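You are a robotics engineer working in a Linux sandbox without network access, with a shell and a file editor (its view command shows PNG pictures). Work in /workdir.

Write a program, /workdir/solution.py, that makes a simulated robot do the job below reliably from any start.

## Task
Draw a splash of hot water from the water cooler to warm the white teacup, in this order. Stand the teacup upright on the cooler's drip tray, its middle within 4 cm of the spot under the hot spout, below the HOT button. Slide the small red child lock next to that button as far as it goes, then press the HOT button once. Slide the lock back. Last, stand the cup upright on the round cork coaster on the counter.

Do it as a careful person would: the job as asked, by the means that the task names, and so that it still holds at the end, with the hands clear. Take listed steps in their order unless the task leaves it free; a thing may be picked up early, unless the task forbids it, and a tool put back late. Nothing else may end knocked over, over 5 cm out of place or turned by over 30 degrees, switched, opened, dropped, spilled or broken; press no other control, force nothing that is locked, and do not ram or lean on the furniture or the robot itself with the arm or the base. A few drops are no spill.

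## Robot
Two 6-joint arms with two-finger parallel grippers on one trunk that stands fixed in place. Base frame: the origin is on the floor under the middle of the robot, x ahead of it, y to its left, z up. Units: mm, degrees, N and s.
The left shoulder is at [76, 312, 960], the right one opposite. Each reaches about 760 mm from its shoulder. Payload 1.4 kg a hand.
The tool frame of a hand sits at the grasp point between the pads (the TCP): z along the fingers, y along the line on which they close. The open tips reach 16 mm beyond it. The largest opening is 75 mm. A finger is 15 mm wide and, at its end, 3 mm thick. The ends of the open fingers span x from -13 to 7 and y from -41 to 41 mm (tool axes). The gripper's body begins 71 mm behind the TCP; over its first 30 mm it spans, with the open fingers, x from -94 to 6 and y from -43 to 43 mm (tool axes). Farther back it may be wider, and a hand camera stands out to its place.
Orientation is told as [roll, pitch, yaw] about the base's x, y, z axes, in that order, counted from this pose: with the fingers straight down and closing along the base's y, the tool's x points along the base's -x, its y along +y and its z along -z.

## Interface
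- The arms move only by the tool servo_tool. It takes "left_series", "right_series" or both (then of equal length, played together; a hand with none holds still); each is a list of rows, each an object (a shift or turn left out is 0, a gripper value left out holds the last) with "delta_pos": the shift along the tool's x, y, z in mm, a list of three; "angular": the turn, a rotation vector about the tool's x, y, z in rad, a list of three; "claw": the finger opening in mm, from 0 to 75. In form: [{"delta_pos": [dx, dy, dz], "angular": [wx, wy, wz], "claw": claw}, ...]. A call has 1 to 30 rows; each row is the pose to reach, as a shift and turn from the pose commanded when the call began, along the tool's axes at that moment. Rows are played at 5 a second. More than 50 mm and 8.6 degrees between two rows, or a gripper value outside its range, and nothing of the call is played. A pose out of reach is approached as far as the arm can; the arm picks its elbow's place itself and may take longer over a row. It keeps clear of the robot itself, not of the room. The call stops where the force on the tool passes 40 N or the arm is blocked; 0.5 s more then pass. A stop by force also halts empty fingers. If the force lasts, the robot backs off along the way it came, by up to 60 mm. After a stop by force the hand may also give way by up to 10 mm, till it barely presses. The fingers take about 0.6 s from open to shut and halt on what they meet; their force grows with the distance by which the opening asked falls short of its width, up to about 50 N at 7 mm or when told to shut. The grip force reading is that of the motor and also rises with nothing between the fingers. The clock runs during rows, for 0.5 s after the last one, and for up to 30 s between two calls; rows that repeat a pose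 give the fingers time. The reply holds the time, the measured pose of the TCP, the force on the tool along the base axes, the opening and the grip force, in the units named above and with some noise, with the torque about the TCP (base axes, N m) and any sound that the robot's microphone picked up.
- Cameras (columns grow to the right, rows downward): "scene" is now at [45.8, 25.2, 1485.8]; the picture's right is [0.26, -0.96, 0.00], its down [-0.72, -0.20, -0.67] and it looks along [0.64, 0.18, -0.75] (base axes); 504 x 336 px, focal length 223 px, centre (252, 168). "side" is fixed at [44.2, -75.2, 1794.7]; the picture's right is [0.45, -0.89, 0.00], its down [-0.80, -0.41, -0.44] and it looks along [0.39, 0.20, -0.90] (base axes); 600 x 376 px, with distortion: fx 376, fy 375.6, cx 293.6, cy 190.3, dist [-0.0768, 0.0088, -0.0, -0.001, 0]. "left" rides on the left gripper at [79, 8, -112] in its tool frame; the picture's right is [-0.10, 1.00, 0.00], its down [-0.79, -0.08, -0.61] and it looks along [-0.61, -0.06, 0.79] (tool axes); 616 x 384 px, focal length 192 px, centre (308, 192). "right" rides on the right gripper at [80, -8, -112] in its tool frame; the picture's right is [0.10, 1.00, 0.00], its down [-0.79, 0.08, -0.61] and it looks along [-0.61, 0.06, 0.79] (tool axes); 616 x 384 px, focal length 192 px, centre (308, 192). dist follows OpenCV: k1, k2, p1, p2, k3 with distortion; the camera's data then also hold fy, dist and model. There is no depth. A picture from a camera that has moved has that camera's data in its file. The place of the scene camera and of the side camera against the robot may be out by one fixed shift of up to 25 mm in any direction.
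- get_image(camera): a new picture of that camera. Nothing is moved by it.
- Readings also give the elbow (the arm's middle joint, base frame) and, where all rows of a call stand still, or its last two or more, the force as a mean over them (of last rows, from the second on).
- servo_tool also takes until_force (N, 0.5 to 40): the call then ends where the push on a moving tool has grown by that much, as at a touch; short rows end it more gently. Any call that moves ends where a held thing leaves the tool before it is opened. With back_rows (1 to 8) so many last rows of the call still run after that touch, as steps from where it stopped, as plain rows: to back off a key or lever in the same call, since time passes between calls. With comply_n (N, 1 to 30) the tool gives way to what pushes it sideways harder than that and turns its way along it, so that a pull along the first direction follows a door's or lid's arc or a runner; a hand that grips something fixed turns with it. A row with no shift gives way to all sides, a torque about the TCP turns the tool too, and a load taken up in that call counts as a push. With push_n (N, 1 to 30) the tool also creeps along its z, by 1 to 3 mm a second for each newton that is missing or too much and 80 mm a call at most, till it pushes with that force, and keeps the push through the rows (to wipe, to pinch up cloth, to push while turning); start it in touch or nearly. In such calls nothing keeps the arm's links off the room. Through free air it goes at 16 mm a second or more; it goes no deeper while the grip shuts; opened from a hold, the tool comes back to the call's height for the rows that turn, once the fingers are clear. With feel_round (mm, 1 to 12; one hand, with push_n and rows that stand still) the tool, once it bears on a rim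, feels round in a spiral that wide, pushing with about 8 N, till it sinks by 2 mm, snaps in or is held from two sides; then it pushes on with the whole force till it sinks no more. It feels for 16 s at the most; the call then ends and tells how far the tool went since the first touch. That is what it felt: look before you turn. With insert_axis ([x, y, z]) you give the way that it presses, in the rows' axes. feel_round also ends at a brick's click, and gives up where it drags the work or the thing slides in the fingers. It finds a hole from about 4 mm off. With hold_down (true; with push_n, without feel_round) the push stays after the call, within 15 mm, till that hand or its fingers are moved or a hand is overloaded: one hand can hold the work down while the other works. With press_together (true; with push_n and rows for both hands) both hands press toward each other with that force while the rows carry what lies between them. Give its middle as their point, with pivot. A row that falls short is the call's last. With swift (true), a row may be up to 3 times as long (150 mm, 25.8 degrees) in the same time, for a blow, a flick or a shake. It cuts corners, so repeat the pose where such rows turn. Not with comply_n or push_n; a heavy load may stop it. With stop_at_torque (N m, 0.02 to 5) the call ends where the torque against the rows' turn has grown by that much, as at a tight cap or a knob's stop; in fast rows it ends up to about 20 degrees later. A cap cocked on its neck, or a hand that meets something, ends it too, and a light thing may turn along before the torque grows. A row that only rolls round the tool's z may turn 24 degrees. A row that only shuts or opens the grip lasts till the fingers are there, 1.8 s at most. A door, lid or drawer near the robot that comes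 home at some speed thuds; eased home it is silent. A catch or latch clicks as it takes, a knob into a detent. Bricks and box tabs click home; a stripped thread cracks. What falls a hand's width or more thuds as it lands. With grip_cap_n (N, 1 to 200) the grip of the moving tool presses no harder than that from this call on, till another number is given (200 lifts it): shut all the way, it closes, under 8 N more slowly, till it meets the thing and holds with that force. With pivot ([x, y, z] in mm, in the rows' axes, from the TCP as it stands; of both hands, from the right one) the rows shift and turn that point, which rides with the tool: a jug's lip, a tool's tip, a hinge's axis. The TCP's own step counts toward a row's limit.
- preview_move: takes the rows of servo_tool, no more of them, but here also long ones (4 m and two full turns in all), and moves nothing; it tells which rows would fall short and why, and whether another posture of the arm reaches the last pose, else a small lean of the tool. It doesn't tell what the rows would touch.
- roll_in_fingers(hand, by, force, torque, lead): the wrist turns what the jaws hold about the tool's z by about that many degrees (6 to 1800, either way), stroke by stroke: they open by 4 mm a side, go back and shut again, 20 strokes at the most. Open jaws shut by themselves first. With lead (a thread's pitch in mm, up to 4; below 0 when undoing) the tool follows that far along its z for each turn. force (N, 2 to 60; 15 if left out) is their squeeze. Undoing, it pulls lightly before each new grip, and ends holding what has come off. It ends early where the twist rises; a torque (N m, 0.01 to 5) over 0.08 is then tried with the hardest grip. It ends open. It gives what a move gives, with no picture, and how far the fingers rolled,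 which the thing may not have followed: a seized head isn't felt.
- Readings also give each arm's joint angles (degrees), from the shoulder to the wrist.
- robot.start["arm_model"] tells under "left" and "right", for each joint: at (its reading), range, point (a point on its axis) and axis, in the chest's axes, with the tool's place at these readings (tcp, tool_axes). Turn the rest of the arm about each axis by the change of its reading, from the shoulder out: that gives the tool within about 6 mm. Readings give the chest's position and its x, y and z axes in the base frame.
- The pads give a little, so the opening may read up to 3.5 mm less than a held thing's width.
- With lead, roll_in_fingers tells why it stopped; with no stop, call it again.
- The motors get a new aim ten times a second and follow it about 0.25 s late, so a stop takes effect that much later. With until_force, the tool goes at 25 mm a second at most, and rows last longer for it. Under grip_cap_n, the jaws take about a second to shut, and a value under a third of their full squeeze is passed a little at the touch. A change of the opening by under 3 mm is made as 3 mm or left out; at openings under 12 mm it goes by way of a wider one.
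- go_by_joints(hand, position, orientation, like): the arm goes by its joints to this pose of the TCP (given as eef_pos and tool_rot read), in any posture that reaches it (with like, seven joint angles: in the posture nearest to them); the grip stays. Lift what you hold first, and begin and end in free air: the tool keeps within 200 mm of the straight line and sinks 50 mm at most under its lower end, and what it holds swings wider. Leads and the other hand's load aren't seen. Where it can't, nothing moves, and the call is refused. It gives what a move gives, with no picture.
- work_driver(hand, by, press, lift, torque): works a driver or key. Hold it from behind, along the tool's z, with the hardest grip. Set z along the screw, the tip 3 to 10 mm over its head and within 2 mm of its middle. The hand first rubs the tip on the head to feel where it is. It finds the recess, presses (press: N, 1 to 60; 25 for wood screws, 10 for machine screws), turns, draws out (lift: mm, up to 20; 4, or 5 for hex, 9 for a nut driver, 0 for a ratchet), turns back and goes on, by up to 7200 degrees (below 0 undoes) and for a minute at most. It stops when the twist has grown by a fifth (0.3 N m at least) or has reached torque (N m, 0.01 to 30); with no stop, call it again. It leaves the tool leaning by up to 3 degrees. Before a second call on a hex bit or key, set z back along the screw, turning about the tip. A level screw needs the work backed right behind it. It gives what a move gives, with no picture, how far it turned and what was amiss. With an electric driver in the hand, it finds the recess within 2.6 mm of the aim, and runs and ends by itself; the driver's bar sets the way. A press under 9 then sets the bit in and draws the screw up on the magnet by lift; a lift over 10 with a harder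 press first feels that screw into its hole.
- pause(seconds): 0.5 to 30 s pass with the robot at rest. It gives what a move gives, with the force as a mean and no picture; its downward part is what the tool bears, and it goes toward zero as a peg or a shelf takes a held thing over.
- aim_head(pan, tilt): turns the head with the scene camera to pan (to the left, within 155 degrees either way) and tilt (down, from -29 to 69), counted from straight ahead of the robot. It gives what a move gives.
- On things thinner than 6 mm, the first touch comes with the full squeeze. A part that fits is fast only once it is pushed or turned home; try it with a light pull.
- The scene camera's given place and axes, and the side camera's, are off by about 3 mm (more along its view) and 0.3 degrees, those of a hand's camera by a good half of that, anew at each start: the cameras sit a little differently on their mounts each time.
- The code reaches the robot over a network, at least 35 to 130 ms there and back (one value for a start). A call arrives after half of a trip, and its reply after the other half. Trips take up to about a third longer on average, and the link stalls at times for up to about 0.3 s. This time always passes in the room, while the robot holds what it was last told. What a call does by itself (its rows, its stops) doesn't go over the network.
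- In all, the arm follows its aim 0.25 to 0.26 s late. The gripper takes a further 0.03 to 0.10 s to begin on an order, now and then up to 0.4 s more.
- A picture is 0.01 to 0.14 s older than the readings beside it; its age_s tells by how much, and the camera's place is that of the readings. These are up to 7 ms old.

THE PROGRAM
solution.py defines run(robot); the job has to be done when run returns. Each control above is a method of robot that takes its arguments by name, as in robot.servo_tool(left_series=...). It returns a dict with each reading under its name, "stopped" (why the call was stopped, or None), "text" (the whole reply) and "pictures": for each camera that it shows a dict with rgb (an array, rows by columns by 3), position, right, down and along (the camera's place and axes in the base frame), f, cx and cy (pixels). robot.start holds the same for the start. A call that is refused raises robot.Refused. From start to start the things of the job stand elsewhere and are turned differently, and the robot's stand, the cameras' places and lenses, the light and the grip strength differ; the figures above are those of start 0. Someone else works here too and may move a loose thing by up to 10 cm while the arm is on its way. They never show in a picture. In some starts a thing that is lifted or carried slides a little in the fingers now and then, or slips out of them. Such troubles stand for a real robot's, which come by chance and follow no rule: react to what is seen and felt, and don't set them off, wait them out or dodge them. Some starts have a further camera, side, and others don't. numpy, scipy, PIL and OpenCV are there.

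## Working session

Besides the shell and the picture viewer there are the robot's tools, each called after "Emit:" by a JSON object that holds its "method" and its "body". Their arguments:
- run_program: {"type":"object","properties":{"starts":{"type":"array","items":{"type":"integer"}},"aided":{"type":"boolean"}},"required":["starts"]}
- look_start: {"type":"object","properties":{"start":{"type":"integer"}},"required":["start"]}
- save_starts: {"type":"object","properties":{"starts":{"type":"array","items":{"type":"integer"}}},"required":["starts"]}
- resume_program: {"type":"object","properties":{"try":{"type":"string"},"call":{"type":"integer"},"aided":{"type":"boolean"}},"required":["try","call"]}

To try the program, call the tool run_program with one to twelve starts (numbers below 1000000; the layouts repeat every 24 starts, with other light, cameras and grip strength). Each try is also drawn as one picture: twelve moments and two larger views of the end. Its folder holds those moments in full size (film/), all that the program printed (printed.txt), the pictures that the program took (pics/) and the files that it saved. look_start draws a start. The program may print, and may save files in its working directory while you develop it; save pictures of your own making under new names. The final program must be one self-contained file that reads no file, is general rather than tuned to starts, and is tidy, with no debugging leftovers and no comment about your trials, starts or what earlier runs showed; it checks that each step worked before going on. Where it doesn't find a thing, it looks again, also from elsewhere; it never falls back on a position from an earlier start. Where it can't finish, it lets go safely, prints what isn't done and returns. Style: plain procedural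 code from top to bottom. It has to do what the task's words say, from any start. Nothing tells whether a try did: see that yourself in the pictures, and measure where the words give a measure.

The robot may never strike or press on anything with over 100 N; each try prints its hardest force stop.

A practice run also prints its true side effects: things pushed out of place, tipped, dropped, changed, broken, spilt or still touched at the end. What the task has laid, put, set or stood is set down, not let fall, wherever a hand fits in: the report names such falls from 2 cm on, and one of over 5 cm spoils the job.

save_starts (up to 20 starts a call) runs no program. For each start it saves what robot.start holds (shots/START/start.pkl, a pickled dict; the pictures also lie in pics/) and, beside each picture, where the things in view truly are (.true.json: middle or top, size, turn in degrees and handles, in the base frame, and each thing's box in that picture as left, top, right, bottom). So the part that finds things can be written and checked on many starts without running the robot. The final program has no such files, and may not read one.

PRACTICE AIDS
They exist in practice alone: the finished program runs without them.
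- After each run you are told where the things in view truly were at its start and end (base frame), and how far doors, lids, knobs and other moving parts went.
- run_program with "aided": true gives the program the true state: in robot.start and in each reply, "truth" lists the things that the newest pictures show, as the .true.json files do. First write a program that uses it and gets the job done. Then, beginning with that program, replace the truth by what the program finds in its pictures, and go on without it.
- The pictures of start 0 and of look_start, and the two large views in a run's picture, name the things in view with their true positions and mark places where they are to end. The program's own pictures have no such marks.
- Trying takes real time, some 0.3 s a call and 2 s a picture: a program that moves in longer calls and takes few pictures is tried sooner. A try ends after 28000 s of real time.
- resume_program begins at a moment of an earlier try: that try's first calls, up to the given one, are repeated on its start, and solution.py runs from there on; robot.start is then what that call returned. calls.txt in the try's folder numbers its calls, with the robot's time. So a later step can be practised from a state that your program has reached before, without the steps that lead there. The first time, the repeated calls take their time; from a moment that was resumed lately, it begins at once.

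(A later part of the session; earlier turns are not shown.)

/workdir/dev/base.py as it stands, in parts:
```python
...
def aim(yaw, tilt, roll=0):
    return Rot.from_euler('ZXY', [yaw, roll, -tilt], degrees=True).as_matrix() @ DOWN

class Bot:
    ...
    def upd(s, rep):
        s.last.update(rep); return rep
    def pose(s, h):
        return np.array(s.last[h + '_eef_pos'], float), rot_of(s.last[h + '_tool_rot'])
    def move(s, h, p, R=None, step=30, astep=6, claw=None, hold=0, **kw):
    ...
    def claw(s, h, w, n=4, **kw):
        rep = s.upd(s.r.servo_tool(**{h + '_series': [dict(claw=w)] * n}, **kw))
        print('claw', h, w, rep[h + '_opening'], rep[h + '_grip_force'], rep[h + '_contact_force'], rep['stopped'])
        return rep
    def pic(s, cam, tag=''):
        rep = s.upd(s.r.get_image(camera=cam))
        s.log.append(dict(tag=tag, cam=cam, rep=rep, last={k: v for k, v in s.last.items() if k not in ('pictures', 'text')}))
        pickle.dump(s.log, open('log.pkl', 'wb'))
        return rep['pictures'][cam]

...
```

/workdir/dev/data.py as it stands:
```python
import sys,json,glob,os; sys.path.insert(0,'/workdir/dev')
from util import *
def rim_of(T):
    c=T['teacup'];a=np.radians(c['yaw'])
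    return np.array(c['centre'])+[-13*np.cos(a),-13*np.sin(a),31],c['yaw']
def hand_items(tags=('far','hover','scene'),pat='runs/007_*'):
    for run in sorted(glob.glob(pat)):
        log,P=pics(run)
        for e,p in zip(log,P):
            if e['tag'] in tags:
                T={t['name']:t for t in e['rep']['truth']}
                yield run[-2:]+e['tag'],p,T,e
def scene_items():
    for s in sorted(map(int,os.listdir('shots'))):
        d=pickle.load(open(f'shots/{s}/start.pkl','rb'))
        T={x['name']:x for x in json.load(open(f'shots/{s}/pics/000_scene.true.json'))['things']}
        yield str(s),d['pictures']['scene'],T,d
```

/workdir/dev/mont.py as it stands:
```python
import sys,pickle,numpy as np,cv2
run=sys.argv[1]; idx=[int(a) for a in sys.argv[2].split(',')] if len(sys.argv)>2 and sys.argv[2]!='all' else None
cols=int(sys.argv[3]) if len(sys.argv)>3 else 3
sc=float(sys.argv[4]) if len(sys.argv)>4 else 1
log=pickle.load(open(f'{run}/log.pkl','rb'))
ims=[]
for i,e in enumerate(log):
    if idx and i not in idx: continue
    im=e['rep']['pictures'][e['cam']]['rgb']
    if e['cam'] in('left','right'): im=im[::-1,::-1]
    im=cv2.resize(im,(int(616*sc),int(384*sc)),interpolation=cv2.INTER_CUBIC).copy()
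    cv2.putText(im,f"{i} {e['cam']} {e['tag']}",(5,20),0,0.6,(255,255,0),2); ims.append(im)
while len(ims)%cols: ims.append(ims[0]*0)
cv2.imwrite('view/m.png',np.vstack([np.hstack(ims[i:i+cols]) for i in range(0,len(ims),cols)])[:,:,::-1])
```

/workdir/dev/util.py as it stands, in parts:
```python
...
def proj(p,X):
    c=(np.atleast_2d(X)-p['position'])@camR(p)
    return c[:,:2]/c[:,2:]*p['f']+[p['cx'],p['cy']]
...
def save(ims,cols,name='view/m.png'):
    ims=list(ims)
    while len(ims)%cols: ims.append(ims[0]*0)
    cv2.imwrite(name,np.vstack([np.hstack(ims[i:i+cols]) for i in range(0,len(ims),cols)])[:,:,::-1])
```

View /workdir/start0/pics/000_scene.png

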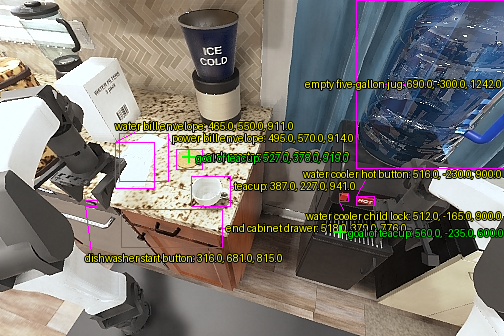

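```bash
cd /workdir; tail -15 runs/010_start1/calls.txt | cut -c1-250; python dev/mont.py runs/010_start1 all 3 0.8; python - <<'E'
import json
print(json.dumps(json.load(open('shots/1/pics/000_scene.true.json')))[:3000])
E
```

```text
68 76.8 s servo_tool
69 76.9 s get_image
70 77.7 s servo_tool
71 78.5 s servo_tool
72 78.6 s get_image
73 79.8 s servo_tool
74 81.0 s servo_tool
75 82.2 s servo_tool
76 83.4 s servo_tool
77 84.6 s servo_tool
78 85.8 s servo_tool
79 87.0 s servo_tool
80 88.2 s servo_tool
81 89.4 s servo_tool
82 89.5 s get_image
{"time_s": 0.0, "things": [{"name": "teacup", "centre": [379.0, 300.0, 941.0], "size": [112.0, 86.0, 62.0], "yaw": 178.0, "tilt": 0, "foot_top_z": [910.0, 972.0], "handles": [[327.0, 302.0, 950.0]], "box": [167, 171, 200, 208]}, {"name": "tray under the hot spout", "top": [585.0, -180.0, 600.0], "size": [90.0, 90.0], "yaw": -90.0}, {"name": "water cooler child lock", "centre": [512.0, -115.0, 900.0], "handles": [[508.0, -115.0, 900.0]], "moves": "slides", "axis": [0.0, 0.0, 1.0], "now": -0.0, "shut_open": [0.0, 22.0], "box": [329, 190, 338, 198]}, {"name": "water cooler hot button", "centre": [516.0, -180.0, 900.0], "handles": [[513.0, -180.0, 900.0]], "moves": "slides", "axis": [1.0, 0.0, 0.0], "now": -0.0, "shut_open": [0.0, 3.0], "box": [347, 193, 366, 203]}, {"name": "cork coaster", "centre": [469.0, 456.0, 913.0], "size": [92.0, 92.0, 6.0], "yaw": 37.0, "tilt": 0, "foot_top_z": [910.0, 916.0], "box": [139, 156, 169, 177]}, {"name": "water cooler cold button", "centre": [516.0, -300.0, 900.0], "handles": [[513.0, -300.0, 900.0]], "moves": "slides", "axis": [1.0, 0.0, 0.0], "now": -0.0, "shut_open": [0.0, 3.0]}, {"name": "dishwasher start button", "centre": [316.0, 731.0, 815.0], "handles": [[313.0, 731.0, 815.0]], "moves": "slides",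 "axis": [1.0, 0.0, 0.0], "now": -0.0, "shut_open": [0.0, 3.0], "box": [59, 200, 72, 207]}, {"name": "water bill envelope", "centre": [510.0, 666.0, 911.0], "size": [220.0, 105.0, 2.0], "yaw": 20.0, "tilt": 0, "foot_top_z": [910.0, 912.0], "box": [98, 128, 125, 157]}, {"name": "end cabinet drawer", "centre": [518.0, 429.0, 776.0], "handles": [[291.0, 429.0, 792.0]], "moves": "slides", "axis": [-1.0, 0.0, 0.0], "now": 0.0, "shut_open": [0.0, 420.0], "box": [100, 211, 206, 249]}, {"name": "power bill envelope", "centre": [540.0, 686.0, 914.0], "size": [220.0, 105.0, 2.0], "yaw": -10.0, "tilt": 0, "foot_top_z": [912.0, 915.0], "box": [92, 120, 139, 152]}, {"name": "dishwasher cancel button", "centre": [316.0, 801.0, 815.0], "handles": [[313.0, 801.0, 815.0]], "moves": "slides", "axis": [1.0, 0.0, 0.0], "now": -0.0, "shut_open": [0.0, 3.0]}, {"name": "empty five-gallon jug", "centre": [690.0, -250.0, 1242.0], "size": [273.0, 257.0, 485.0], "yaw": 0.0, "tilt": 0, "foot_top_z": [1000.0, 1485.0], "handles": [[568.0, -358.0, 1205.0], [569.0, -358.0, 1205.0]], "box": [346, 0, 504, 165]}]}
```

View /workdir/view/m.png

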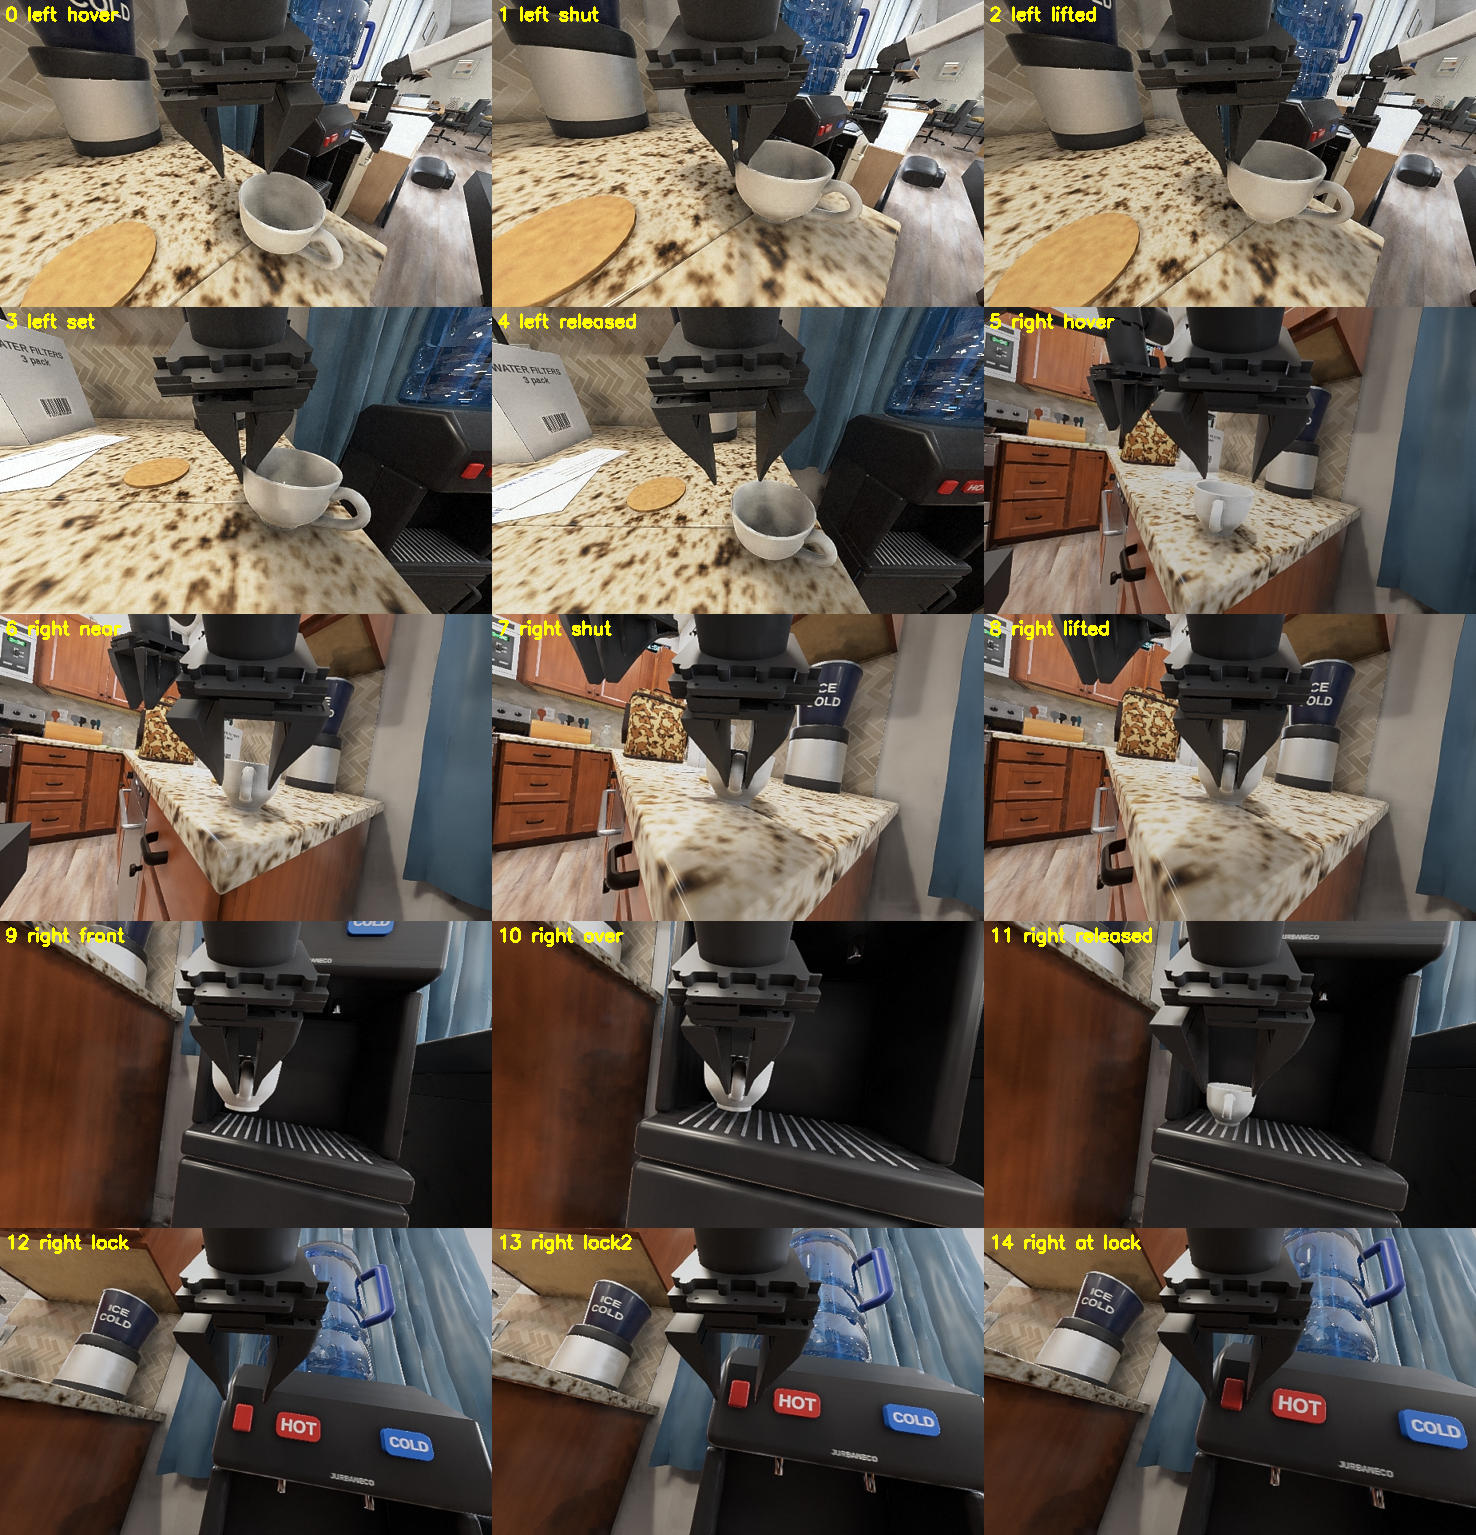

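```bash
cd /workdir; cat > dev/e6.py <<'E'
def run(robot):
    b = Bot(robot)
    np.set_printoptions(precision=1, suppress=True)
    b.upd(robot.pause(seconds=0.5))
    h='right'
    def now():
        return [(t['name'][13:17], t['now']) for t in b.last.get('truth', []) if 'now' in t and 'cooler' in t['name']]
    def show(what):
        print(what, b.last[h + '_eef_pos'], 'F', b.last[h + '_contact_force'], 'M', b.last[h + '_moment'], b.last[h + '_opening'], b.last[h + '_grip_force'], b.last['stopped'], now())
    def step(d, n=3, **kw):
        R = b.pose(h)[1]
        return b.upd(robot.servo_tool(right_series=[dict(delta_pos=(R.T @ np.array(d, float)).tolist())] * n, **kw))
    show('start')
    for k in range(5):
        step([-4, 0, 0]); show('back')
    b.claw(h, 0, grip_cap_n=30); b.pic(h, 'pinch'); show('pinched')
    for k in range(12):
        r = step([0, 0, 4]); b.upd(robot.get_image(camera='scene')); show('up')
    print(r['text'])
    b.pic(h, 'up')
    for k in range(4):
        step([0, 0, -4]); show('relax')
    b.claw(h, 36); show('open'); b.pic(h, 'open')
    b.move(h, [463, -113, 925], aim(0, 72)); b.move(h, [463, -113, 925], aim(0, 72)); b.pic(h, 'look'); show('look')
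    b.move(h, [470, -178, 903], aim(0, 72), claw=0); b.move(h, [470, -178, 903], aim(0, 72)); b.pic(h, 'hot'); show('hot')
    for k in range(12):
        r = step([4, 0, 0]); b.upd(robot.get_image(camera='scene')); show('in'); print(r['text'][-200:] if 'ound' in r['text'] or 'hear' in r['text'] else '', [k for k in r if 'sound' in k])
    b.pic(h, 'pressed')
    r = step([-45, 0, 0]); show('out'); print(r['text'])
    b.pic(h, 'after'); b.pic('scene', 'after')
    print(b.last['truth'])
E
cat dev/base.py dev/e6.py > solution.py
```

```text
(no output)
```

Emit:
{"method": "resume_program", "body": {"try": "010_start1", "call": 82, "aided": true}}

```text
start 1: the program ran to its end; ended at 143 s after 73 calls; force stops 0; side effects: none; picture: runs/011_start1/film.png
truly, at the start (base frame, mm): teacup middle [379.0, 300.0, 941.0], turned 178.0 degrees; tray under the hot spout top [585.0, -180.0, 600.0], turned -90.0 degrees; water cooler child lock middle [512.0, -115.0, 900.0], slid to -0.0 (shut 0.0, open 22.0); water cooler hot button middle [516.0, -180.0, 900.0], slid to -0.0 (shut 0.0, open 3.0); cork coaster middle [469.0, 456.0, 913.0], turned 37.0 degrees; water cooler cold button middle [516.0, -300.0, 900.0], slid to -0.0 (shut 0.0, open 3.0); dishwasher start button middle [316.0, 731.0, 815.0], slid to -0.0 (shut 0.0, open 3.0); water bill envelope middle [510.0, 666.0, 911.0], turned 20.0 degrees; end cabinet drawer middle [518.0, 429.0, 776.0], slid to 0.0 (shut 0.0, open 420.0); power bill envelope middle [540.0, 686.0, 914.0], turned -10.0 degrees; dishwasher cancel button middle [316.0, 801.0, 815.0], slid to -0.0 (shut 0.0, open 3.0); empty five-gallon jug middle [690.0, -250.0, 1242.0], turned 0.0 degrees
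truly, at the end (base frame, mm): teacup middle [585.0, -179.0, 631.0], turned -175.0 degrees; tray under the hot spout top [585.0, -180.0, 600.0], turned -90.0 degrees; water cooler child lock middle [512.0, -115.0, 922.0], slid to 22.0 (shut 0.0, open 22.0); water cooler hot button middle [516.0, -180.0, 900.0], slid to -0.0 (shut 0.0, open 3.0); cork coaster middle [469.0, 456.0, 913.0], turned 37.0 degrees; water cooler cold button middle [516.0, -300.0, 900.0], slid to -0.0 (shut 0.0, open 3.0); empty five-gallon jug middle [690.0, -250.0, 1242.0], turned 0.0 degrees; water bill envelope middle [510.0, 666.0, 911.0], turned 20.0 degrees; end cabinet drawer middle [518.0, 429.0, 776.0], slid to 0.0 (shut 0.0, open 420.0); dishwasher start button middle [316.0, 731.0, 815.0], slid to -0.0 (shut 0.0, open 3.0); power bill envelope middle [540.0, 686.0, 914.0], turned -10.0 degrees; dishwasher cancel button middle [316.0, 801.0, 815.0], slid to -0.0 (shut 0.0, open 3.0)
truly, parts that move: water cooler child lock slides from 0 (shut) to 22 (open) mm: -0 at the start, -0 to 22 on the way, 22 at the end; water cooler hot button slides from 0 (shut) to 3 (open) mm: -0 at the start, -0 to 3 on the way, -0 at the end; water cooler cold button slides from 0 (shut) to 3 (open) mm: -0 at the start, -0 to -0 on the way, -0 at the end; dishwasher start button slides from 0 (shut) to 3 (open) mm: -0 at the start, -0 to -0 on the way, -0 at the end; end cabinet drawer slides from 0 (shut) to 420 (open) mm: 0 at the start, 0 to 0 on the way, 0 at the end; dishwasher cancel button slides from 0 (shut) to 3 (open) mm: -0 at the start, -0 to -0 on the way, -0 at the end; water cooler door turns from 0 (shut) to 100 (open) degrees: 0 at the start, 0 to 0 on the way, 0 at the end
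rce: [4.1, 0.5, -1.8]
right_mean force: [4.4, 0.4, -3.2]
right_moment: [-0.05, 0.08, 0.03]
right_opening: 0.0
right_grip_force: 1.0
right_joint angles: [24.8, 10.9, 0.0, 145.0, -45.6, 113.6, 7.9]
right_elbow: [122.9, -271.2, 1218.7]
right joints allow a turn about the tool's z of: [110.0, -120.0]
chest position: [0.1, -0.1, 960.0]
chest axes: [[1.0, 0.0, 0.0], [0.0, 1.0, 0.0], [0.0, 0.0, 1.0]]
head pan, tilt: [14.9, 47.4]
[{'name': 'teacup', 'centre': [585.0, -179.0, 631.0], 'size': [112.0, 86.0, 62.0], 'yaw': -175.0, 'tilt': 0, 'foot_top_z': [600.0, 662.0], 'handles': [[533.0, -183.0, 640.0]]}, {'name': 'tray under the hot spout', 'top': [585.0, -180.0, 600.0], 'size': [90.0, 90.0], 'yaw': -90.0}, {'name': 'water cooler child lock', 'centre': [512.0, -115.0, 922.0], 'handles': [[508.0, -115.0, 922.0]], 'moves': 'slides', 'axis': [0.0, 0.0, 1.0], 'now': 22.0, 'shut_open': [0.0, 22.0]}, {'name': 'water cooler hot button', 'centre': [516.0, -180.0, 900.0], 'handles': [[513.0, -180.0, 900.0]], 'moves': 'slides', 'axis': [1.0, 0.0, 0.0], 'now': -0.0, 'shut_open': [0.0, 3.0]}, {'name': 'cork coaster', 'centre': [469.0, 456.0, 913.0], 'size': [92.0, 92.0, 6.0], 'yaw': 37.0, 'tilt': 0, 'foot_top_z': [910.0, 916.0]}, {'name': 'water cooler cold button', 'centre': [516.0, -300.0, 900.0], 'handles': [[513.0, -300.0, 900.0]], 'moves': 'slides', 'axis': [1.0, 0.0, 0.0], 'now': -0.0, 'shut_open': [0.0, 3.0]}, {'name': 'empty five-gallon jug', 'centre': [690.0, -250.0, 1242.0], 'size': [273.0, 257.0, 485.0], 'yaw': 0.0, 'tilt': 0, 'foot_top_z': [1000.0, 1485.0], 'handles': [[568.0, -358.0, 1205.0], [569.0, -358.0, 1205.0]]}, {'name': 'water bill envelope', 'centre': [510.0, 666.0, 911.0], 'size': [220.0, 105.0, 2.0], 'yaw': 20.0, 'tilt': 0, 'foot_top_z': [910.0, 912.0]}, {'name': 'end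 cabinet drawer', 'centre': [518.0, 429.0, 776.0], 'handles': [[291.0, 429.0, 792.0]], 'moves': 'slides', 'axis': [-1.0, 0.0, 0.0], 'now': 0.0, 'shut_open': [0.0, 420.0]}, {'name': 'dishwasher start button', 'centre': [316.0, 731.0, 815.0], 'handles': [[313.0, 731.0, 815.0]], 'moves': 'slides', 'axis': [1.0, 0.0, 0.0], 'now': -0.0, 'shut_open': [0.0, 3.0]}, {'name': 'power bill envelope', 'centre': [540.0, 686.0, 914.0], 'size': [220.0, 105.0, 2.0], 'yaw': -10.0, 'tilt': 0, 'foot_top_z': [912.0, 915.0]}, {'name': 'dishwasher cancel button', 'centre': [316.0, 801.0, 815.0], 'handles': [[313.0, 801.0, 815.0]], 'moves': 'slides', 'axis': [1.0, 0.0, 0.0], 'now': -0.0, 'shut_open': [0.0, 3.0]}]
```

```bash
cd /workdir; cut -c1-220 runs/011_start1/printed.txt | grep -v '^ *\[\]' | head -90; python dev/mont.py runs/011_start1 all 3 0.8
```

```text
start [502.0, -110.1, 903.4] F [-24.1, -7.2, 8.8] M [0.28, -0.23, 0.36] 35.3 0.1 None [('chil', -0.0), ('hot ', -0.0), ('cold', -0.0)]
back [501.7, -109.9, 903.7] F [-19.3, -4.2, 8.3] M [0.17, -0.18, 0.25] 35.3 0.1 None [('chil', -0.0), ('hot ', -0.0), ('cold', -0.0)]
back [501.4, -109.7, 904.2] F [-12.9, -1.9, 6.5] M [0.01, 0.0, 0.18] 35.3 0.1 None [('chil', -0.0), ('hot ', -0.0), ('cold', -0.0)]
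back [500.9, -109.6, 904.5] F [-6.6, -0.5, 4.2] M [-0.11, 0.05, 0.07] 35.7 0.0 None [('chil', -0.0), ('hot ', -0.0), ('cold', -0.0)]
back [500.8, -109.6, 905.0] F [-2.9, 0.8, 2.7] M [-0.15, 0.06, 0.0] 35.7 0.0 None [('chil', -0.0), ('hot ', -0.0), ('cold', -0.0)]
back [498.2, -110.6, 901.9] F [1.1, 0.8, 0.7] M [-0.1, 0.06, -0.01] 35.7 0.0 None [('chil', -0.0), ('hot ', -0.0), ('cold', -0.0)]
claw right 0 19.8 30.3 [-0.7, 0.0, 2.4] None
pinched [498.2, -112.1, 901.7] F [-0.7, 0.0, 2.4] M [0.18, 0.23, 0.12] 19.8 30.3 None [('chil', -0.0), ('hot ', -0.0), ('cold', -0.0)]
up [498.3, -112.6, 902.2] F [1.9, 1.1, -1.4] M [0.2, 0.07, 0.05] 19.8 30.3 None [('chil', -0.0), ('hot ', -0.0), ('cold', -0.0)]
up [498.3, -112.2, 902.9] F [2.2, 1.3, -3.2] M [0.31, -0.13, -0.02] 19.8 29.2 None [('chil', 0.5), ('hot ', -0.0), ('cold', -0.0)]
up [498.0, -112.2, 905.6] F [1.0, 1.6, -4.2] M [0.33, -0.15, -0.05] 19.8 28.9 None [('chil', 2.8), ('hot ', -0.0), ('cold', -0.0)]
up [498.0, -112.2, 909.9] F [1.7, 0.1, -3.2] M [0.31, -0.14, 0.03] 19.4 29.3 None [('chil', 6.9), ('hot ', -0.0), ('cold', -0.0)]
up [497.8, -111.6, 915.4] F [0.2, 0.0, -2.8] M [0.38, -0.1, 0.02] 19.4 28.5 None [('chil', 12.8), ('hot ', -0.0), ('cold', -0.0)]
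up [497.7, -111.5, 918.8] F [0.0, -0.9, -3.0] M [0.4, -0.04, 0.08] 19.4 28.3 None [('chil', 15.9), ('hot ', -0.0), ('cold', -0.0)]
up [497.7, -111.9, 924.4] F [-1.2, -1.3, -2.1] M [0.41, -0.11, 0.03] 19.4 28.4 None [('chil', 21.5), ('hot ', -0.0), ('cold', -0.0)]
up [497.5, -111.3, 925.1] F [0.8, 0.9, -4.6] M [0.44, -0.15, -0.02] 19.4 28.1 None [('chil', 22.0), ('hot ', -0.0), ('cold', -0.0)]
up [497.4, -111.2, 925.5] F [3.0, -0.5, -5.5] M [0.41, -0.21, -0.1] 19.4 27.7 None [('chil', 22.0), ('hot ', -0.0), ('cold', -0.0)]
up [497.5, -111.4, 925.9] F [4.3, 1.5, -7.5] M [0.42, -0.31, -0.18] 19.4 28.3 None [('chil', 22.0), ('hot ', -0.0), ('cold', -0.0)]
up [497.4, -111.4, 926.3] F [5.3, 1.7, -8.9] M [0.49, -0.29, -0.17] 19.4 28.4 None [('chil', 22.0), ('hot ', -0.0), ('cold', -0.0)]
up [497.3, -111.4, 926.7] F [7.6, 2.3, -10.1] M [0.55, -0.31, -0.16] 19.4 27.4 None [('chil', 22.0), ('hot ', -0.0), ('cold', -0.0)]
clock: 114.2
left_eef_pos: [258.8, 440.7, 1053.1]
left_tool_rot: [0.1, -25.4, 29.9]
left_contact_force: [-0.5, -0.2, -0.1]
left_mean force: [0.14, 0.1, -0.19]
left_moment: [0.0, -0.02, 0.0]
left_opening: 39.5
left_grip_force: 0.1
left_joint angles: [-36.0, -17.6, 0.0, 103.5, 68.8, 87.5, -5.5]
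left_elbow: [11.9, 265.1, 1212.0]
right_eef_pos: [497.3, -111.4, 926.7]
right_tool_rot: [5.3, -70.1, -5.8]
right_contact_force: [7.6, 2.3, -10.1]
right_mean force: [8.02, 1.69, -10.68]
right_moment: [0.55, -0.31, -0.16]
right_opening: 19.4
right_grip_force: 27.4
right_joint angles: [32.4, 15.0, 0.0, 128.5, -30.4, 120.4, 14.1]
right_elbow: [135.0, -253.0, 1215.1]
right joints allow a turn about the tool's z of: [100.0, -130.0]
chest position: [0.2, -0.0, 960.0]
chest axes: [[1.0, 0.0, -0.0003], [0.0, 1.0, 0.0], [0.0003, 0.0, 1.0]]
head pan, tilt: [14.9, 47.4]
relax [497.4, -111.4, 926.4] F [6.2, 0.8, -7.2] M [0.54, -0.14, -0.09] 19.4 27.7 None [('chil', 22.0), ('hot ', -0.0), ('cold', -0.0)]
relax [497.3, -111.3, 926.2] F [7.1, 1.4, -5.2] M [0.46, 0.03, -0.07] 19.4 27.4 None [('chil', 22.0), ('hot ', -0.0), ('cold', -0.0)]
relax [497.2, -111.1, 925.6] F [5.6, 0.6, -3.0] M [0.49, 0.07, -0.06] 19.4 27.9 None [('chil', 22.0), ('hot ', -0.0), ('cold', -0.0)]
relax [497.2, -111.1, 925.3] F [4.0, 0.2, -0.9] M [0.46, 0.22, 0.04] 19.4 27.1 None [('chil', 22.0), ('hot ', -0.0), ('cold', -0.0)]
claw right 36 36.5 0.1 [2.1, -0.7, -0.7] None
open [497.1, -111.6, 926.9] F [2.1, -0.7, -0.7] M [0.04, 0.1, 0.07] 36.5 0.1 None [('chil', 22.0), ('hot ', -0.0), ('cold', -0.0)]
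look [463.1, -112.3, 926.4] F [2.2, 1.9, -0.4] M [-0.05, 0.02, -0.03] 36.5 0.0 None [('chil', 22.0), ('hot ', -0.0), ('cold', -0.0)]
hot [470.5, -179.4, 902.8] F [0.9, -0.1, -0.9] M [0.01, 0.08, 0.04] 0.0 1.0 None [('chil', 22.0), ('hot ', -0.0), ('cold', -0.0)]
in [470.8, -179.8, 902.9] F [-1.7, -1.2, 0.1] M [0.03, 0.03, -0.01] 0.0 1.6 None [('chil', 22.0), ('hot ', -0.0), ('cold', -0.0)]
in [474.7, -178.7, 904.9] F [-3.2, -1.1, 1.3] M [0.01, -0.01, -0.02] 0.0 1.0 None [('chil', 22.0), ('hot ', -0.0), ('cold', -0.0)]
in [479.3, -176.9, 907.0] F [-4.3, 0.1, 1.6] M [0.02, -0.04, -0.02] 0.0 1.4 None [('chil', 22.0), ('hot ', -0.0), ('cold', -0.0)]
in [483.6, -176.4, 908.3] F [-3.2, -0.6, 1.0] M [0.01, -0.05, -0.06] 0.0 0.7 None [('chil', 22.0), ('hot ', -0.0), ('cold', -0.0)]
in [487.2, -176.6, 907.9] F [-2.9, 0.2, 1.1] M [0.05, -0.07, -0.02] 0.0 1.5 None [('chil', 22.0), ('hot ', -0.0), ('cold', -0.0)]
in [490.7, -177.3, 908.7] F [-3.3, -0.2, 1.0] M [0.04, -0.03, 0.02] 0.0 1.0 None [('chil', 22.0), ('hot ', -0.0), ('cold', -0.0)]
in [493.8, -177.1, 907.5] F [-2.7, -0.1, 1.2] M [0.03, -0.02, -0.05] 0.0 1.3 None [('chil', 22.0), ('hot ', -0.0), ('cold', -0.0)]
in [496.6, -176.4, 907.5] F [-6.5, -1.3, 1.7] M [0.05, -0.1, -0.08] 0.0 0.9 None [('chil', 22.0), ('hot ', 0.7), ('cold', -0.0)]
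in [499.0, -176.4, 907.2] F [-8.9, -1.4, 2.4] M [0.01, -0.14, -0.06] 0.0 1.0 None [('chil', 22.0), ('hot ', 3.0), ('cold', -0.0)]
allow a turn about the tool's z of: [110.0, -120.0]
chest position: [-0.2, -0.0, 960.0]
chest axes: [[1.0, 0.0, 0.0002], [0.0, 1.0, 0.0], [-0.0002, 0.0, 1.0]]
head pan, tilt: [14.9, 47.4]
heard: click []
in [499.7, -176.5, 906.9] F [-14.6, -1.2, 5.5] M [0.08, -0.21, -0.05] 0.0 0.8 None [('chil', 22.0), ('hot ', 3.0), ('cold', -0.0)]
in [499.9, -176.5, 906.5] F [-19.0, -4.2, 8.1] M [0.02, -0.23, -0.05] 0.0 1.3 None [('chil', 22.0), ('hot ', 3.0), ('cold', -0.0)]
in [500.4, -176.6, 906.2] F [-27.2, -2.4, 9.7] M [0.04, -0.31, -0.09] 0.0 1.0 None [('chil', 22.0), ('hot ', 3.0), ('cold', -0.0)]
out [470.6, -177.7, 899.8] F [4.1, 0.5, -1.8] M [-0.05, 0.08, 0.03] 0.0 1.0 None [('chil', 22.0), ('hot ', -0.0), ('cold', -0.0)]
clock: 142.3
left_eef_pos: [258.8, 440.7, 1053.2]
left_tool_rot: [0.1, -25.4, 29.9]
left_contact_force: [0.6, 0.3, -0.3]
left_mean force: [0.08, -0.27, 0.16]
left_moment: [0.0, -0.03, 0.03]
left_opening: 39.5
left_grip_force: 0.0
left_joint angles: [-36.0, -17.6, 0.0, 103.4, 68.8, 87.5, -5.6]
left_elbow: [11.9, 265.1, 1212.0]
right_eef_pos: [470.6, -177.7, 899.8]
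right_tool_rot: [-1.6, -71.5, 1.5]
right_contact_force: [4.1, 0.5, -1.8]
right_mean force: [4.4, 0.4, -3.2]
right_moment: [-0.05, 0.08, 0.03]
right_opening: 0.0
right_grip_force: 1.0
right_joint angles: [24.8, 10.9, 0.0, 145.0, -45.6, 113.6, 7.9]
right_elbow: [122.9, -271.2, 1218.7]
right joints allow a turn about the tool's z of: [110.0, -120.0]
chest position: [0.1, -0.1, 960.0]
```

View /workdir/view/m.png

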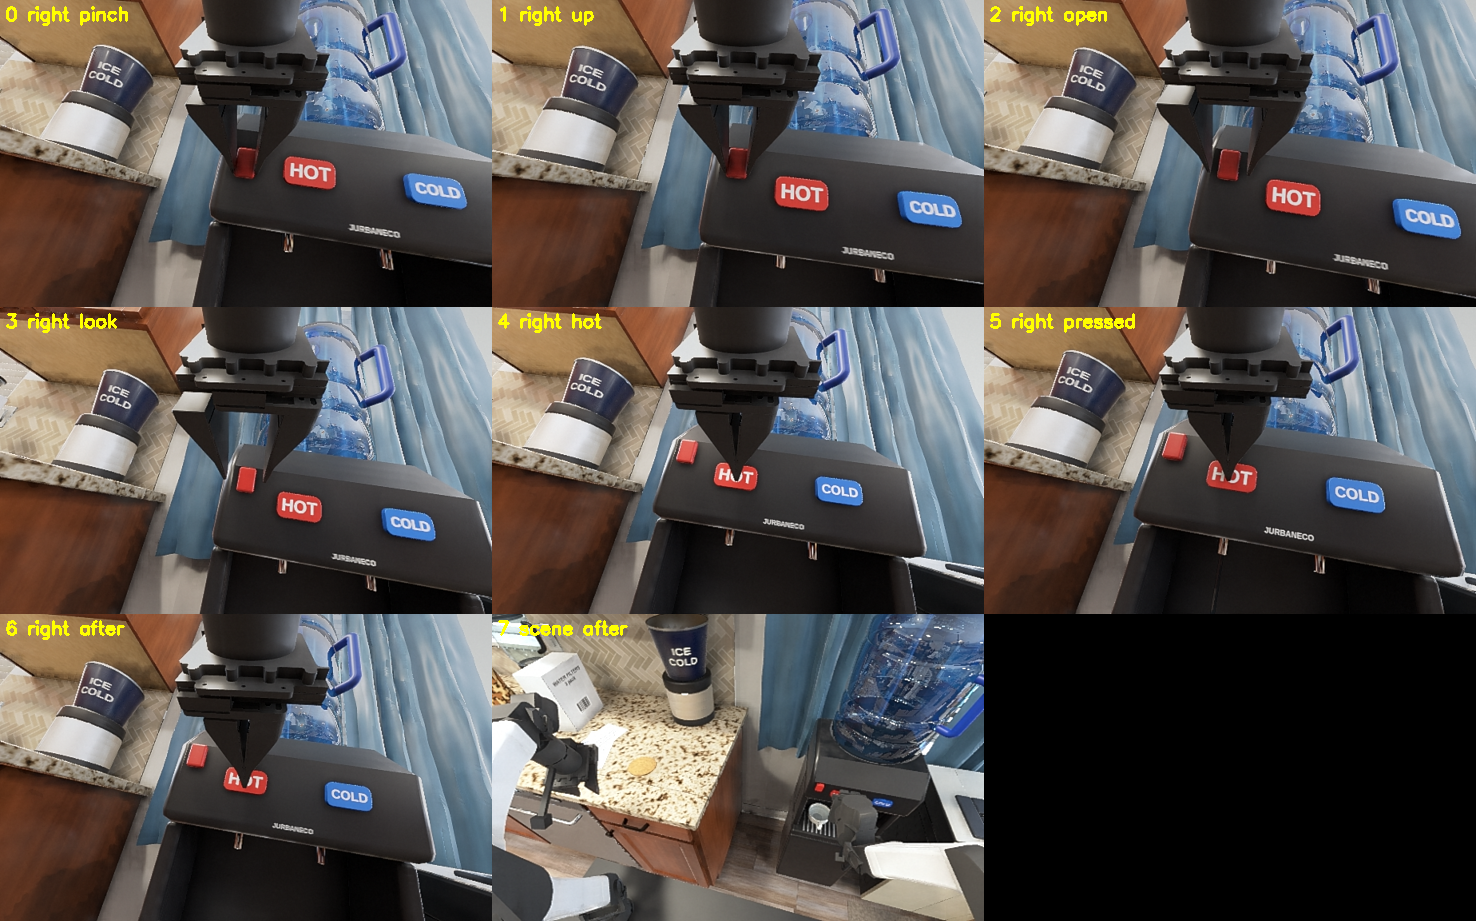

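```bash
cd /workdir; grep -n "far\|hover\|front\|coaster" dev/e3.py; python - <<'E'
import sys; sys.path.insert(0,'dev')
from data import *
for n,p,T,d in scene_items():
    r,y=rim_of(T)
    c=T.get('cork coaster',{}).get('centre')
    h=T.get('water cooler hot button',{}).get('handles',[None])[0]
    print(n,np.round(r),y,c,h,round(p['f']),d['head pan, tilt'],np.round(d['left_eef_pos']),np.round(d['right_eef_pos']))
E
```

```text
9:    go('right', hot + C @ [-125, -40, 50], aim(yawc, 35), 'front')
21:    go(h, rim + H @ [-30, 0, 80], aim(psi, 32), 'far', claw=45)
22:    go(h, rim + H @ [0, 41 * s, 35], aim(psi, 45, -9 * s), 'hover')
23:    k = np.array(T['cork coaster']['centre']); d = k[:2] - [60, 300 if h == 'left' else -300]; psi = np.degrees(np.arctan2(d[1], d[0])); H = Rot.from_euler('z', psi, degrees=True).as_matrix()
24:    go(h, k + H @ [-50, 0, 140], aim(psi, 35), 'coaster')
0 [385. 240. 972.] -80.0 [527.0, 378.0, 913.0] [513.0, -230.0, 900.0] 223 [15.3, 48.3] [ 236.  462. 1034.] [ 398. -301.  884.]
1 [392. 300. 972.] 178.0 [469.0, 456.0, 913.0] [513.0, -180.0, 900.0] 243 [14.9, 47.4] [ 238.  464. 1035.] [ 398. -297.  884.]
2 [503. 309. 972.] 170.0 [366.0, 494.0, 913.0] [513.0, -180.0, 900.0] 236 [16.2, 52.5] [ 237.  463. 1035.] [ 398. -303.  884.]
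3 [551. 271. 972.] 6.0 [455.0, 441.0, 913.0] [513.0, -180.0, 900.0] 240 [11.6, 54.6] [ 238.  461. 1034.] [ 394. -302.  884.]
4 [362. 254. 972.] 94.0 [576.0, 243.0, 913.0] [513.0, -230.0, 900.0] 199 [5.8, 45.9] [ 237.  463. 1034.] [ 398. -303.  884.]
5 [489. 268. 972.] -150.0 [490.0, 432.0, 913.0] [513.0, -180.0, 900.0] 188 [0.6, 55.5] [ 236.  459. 1035.] [ 397. -298.  884.]
6 [427. 220. 972.] -81.0 [420.0, 417.0, 913.0] [513.0, -230.0, 900.0] 205 [19.3, 60.5] [ 236.  459. 1035.] [ 398. -302.  885.]
7 [388. 258. 972.] 85.0 [406.0, 453.0, 913.0] [513.0, -180.0, 900.0] 196 [22.0, 64.6] [ 238.  463. 1034.] [ 398. -298.  884.]
8 [365. 320. 972.] -73.0 [577.0, 420.0, 913.0] [513.0, -180.0, 900.0] 198 [10.1, 52.1] [ 240.  463. 1035.] [ 396. -301.  885.]
9 [351. 268. 972.] 73.0 [527.0, 354.0, 913.0] [513.0, -180.0, 900.0] 190 [7.6, 59.7] [ 238.  461. 1033.] [ 396. -301.  884.]
10 [509. 267. 972.] 12.0 [398.0, 471.0, 913.0] [513.0, -180.0, 900.0] 190 [13.3, 59.9] [ 236.  463. 1034.] [ 397. -301.  885.]
11 [404. 387. 972.] 13.0 [598.0, 512.0, 913.0] [513.0, -180.0, 900.0] 189 [16.5, 62.1] [ 236.  463. 1034.] [ 398. -300.  885.]
12 [357. 283. 972.] 177.0 [501.0, 319.0, 913.0] [513.0, -180.0, 900.0] 207 [6.6, 46.3] [ 236.  464. 1035.] [ 398. -301.  884.]
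13 [563. 298. 972.] 109.0 [427.0, 439.0, 913.0] [513.0, -180.0, 900.0] 192 [23.4, 56.7] [ 237.  462. 1034.] [ 397. -301.  885.]
14 [372. 234. 972.] 8.0 [491.0, 395.0, 913.0] [513.0, -180.0, 900.0] 190 [23.6, 57.8] [ 242.  465. 1034.] [ 398. -302.  884.]
15 [508. 280. 972.] 10.0 [470.0, 513.0, 913.0] [513.0, -180.0, 900.0] 202 [11.7, 45.5] [ 238.  460. 1033.] [ 398. -300.  886.]
16 [322. 280. 972.] -1.0 [541.0, 450.0, 913.0] [513.0, -180.0, 900.0] 208 [2.8, 54.5] [ 237.  463. 1034.] [ 308. -302. 1033.]
17 [498. 192. 972.] 102.0 [492.0, 342.0, 913.0] [513.0, -230.0, 900.0] 214 [2.4, 47.3] [ 238.  465. 1035.] [ 397. -299.  884.]
18 [569. 255. 972.] 176.0 [535.0, 425.0, 913.0] [513.0, -180.0, 900.0] 202 [3.3, 56.6] [ 237.  463. 1035.] [ 398. -298.  884.]
19 [488. 248. 972.] -14.0 [425.0, 420.0, 913.0] [513.0, -180.0, 900.0] 260 [14.2, 54.2] [ 238.  462. 1034.] [ 394. -302.  884.]
20 [ 442. -304.  972.] 118.0 [600.0, -142.0, 913.0] [235.0, -702.0, 900.0] 224 [-31.5, 53.7] [398. 302. 885.] [ 161. -536.  883.]
21 [499. 235. 972.] 177.0 [540.0, 413.0, 913.0] [513.0, -180.0, 900.0] 242 [2.9, 53.0] [ 239.  462. 1034.] [ 396. -301.  884.]
22 [489. 277. 972.] -70.0 [530.0, 447.0, 913.0] [513.0, -180.0, 900.0] 192 [21.1, 47.7] [ 237.  463. 1034.] [ 398. -301.  884.]
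23 [476. 269. 972.] -107.0 [559.0, 411.0, 913.0] [513.0, -180.0, 900.0] 248 [12.0, 51.1] [ 238.  461. 1034.] [ 396. -302.  884.]
```

```bash
cd /workdir; python - <<'E'
import sys; sys.path.insert(0,'dev')
from data import *
ims=[]
for n,p,T,d in scene_items():
    xs=np.arange(900,150,-3.);ys=np.arange(750,-50,-3.)
    if n=='20': ys=ys-500
    X,Y=np.meshgrid(xs,ys,indexing='ij')
    uv=proj(p,np.column_stack([X.ravel(),Y.ravel(),np.full(X.size,910)])).astype(np.float32).reshape(*X.shape,2)
    im=cv2.remap(p['rgb'],uv[...,0],uv[...,1],cv2.INTER_CUBIC);cv2.putText(im,n,(5,20),0,0.6,(255,255,0),2);ims.append(im)
save(ims,6)
E
```

```text
(no output)
```

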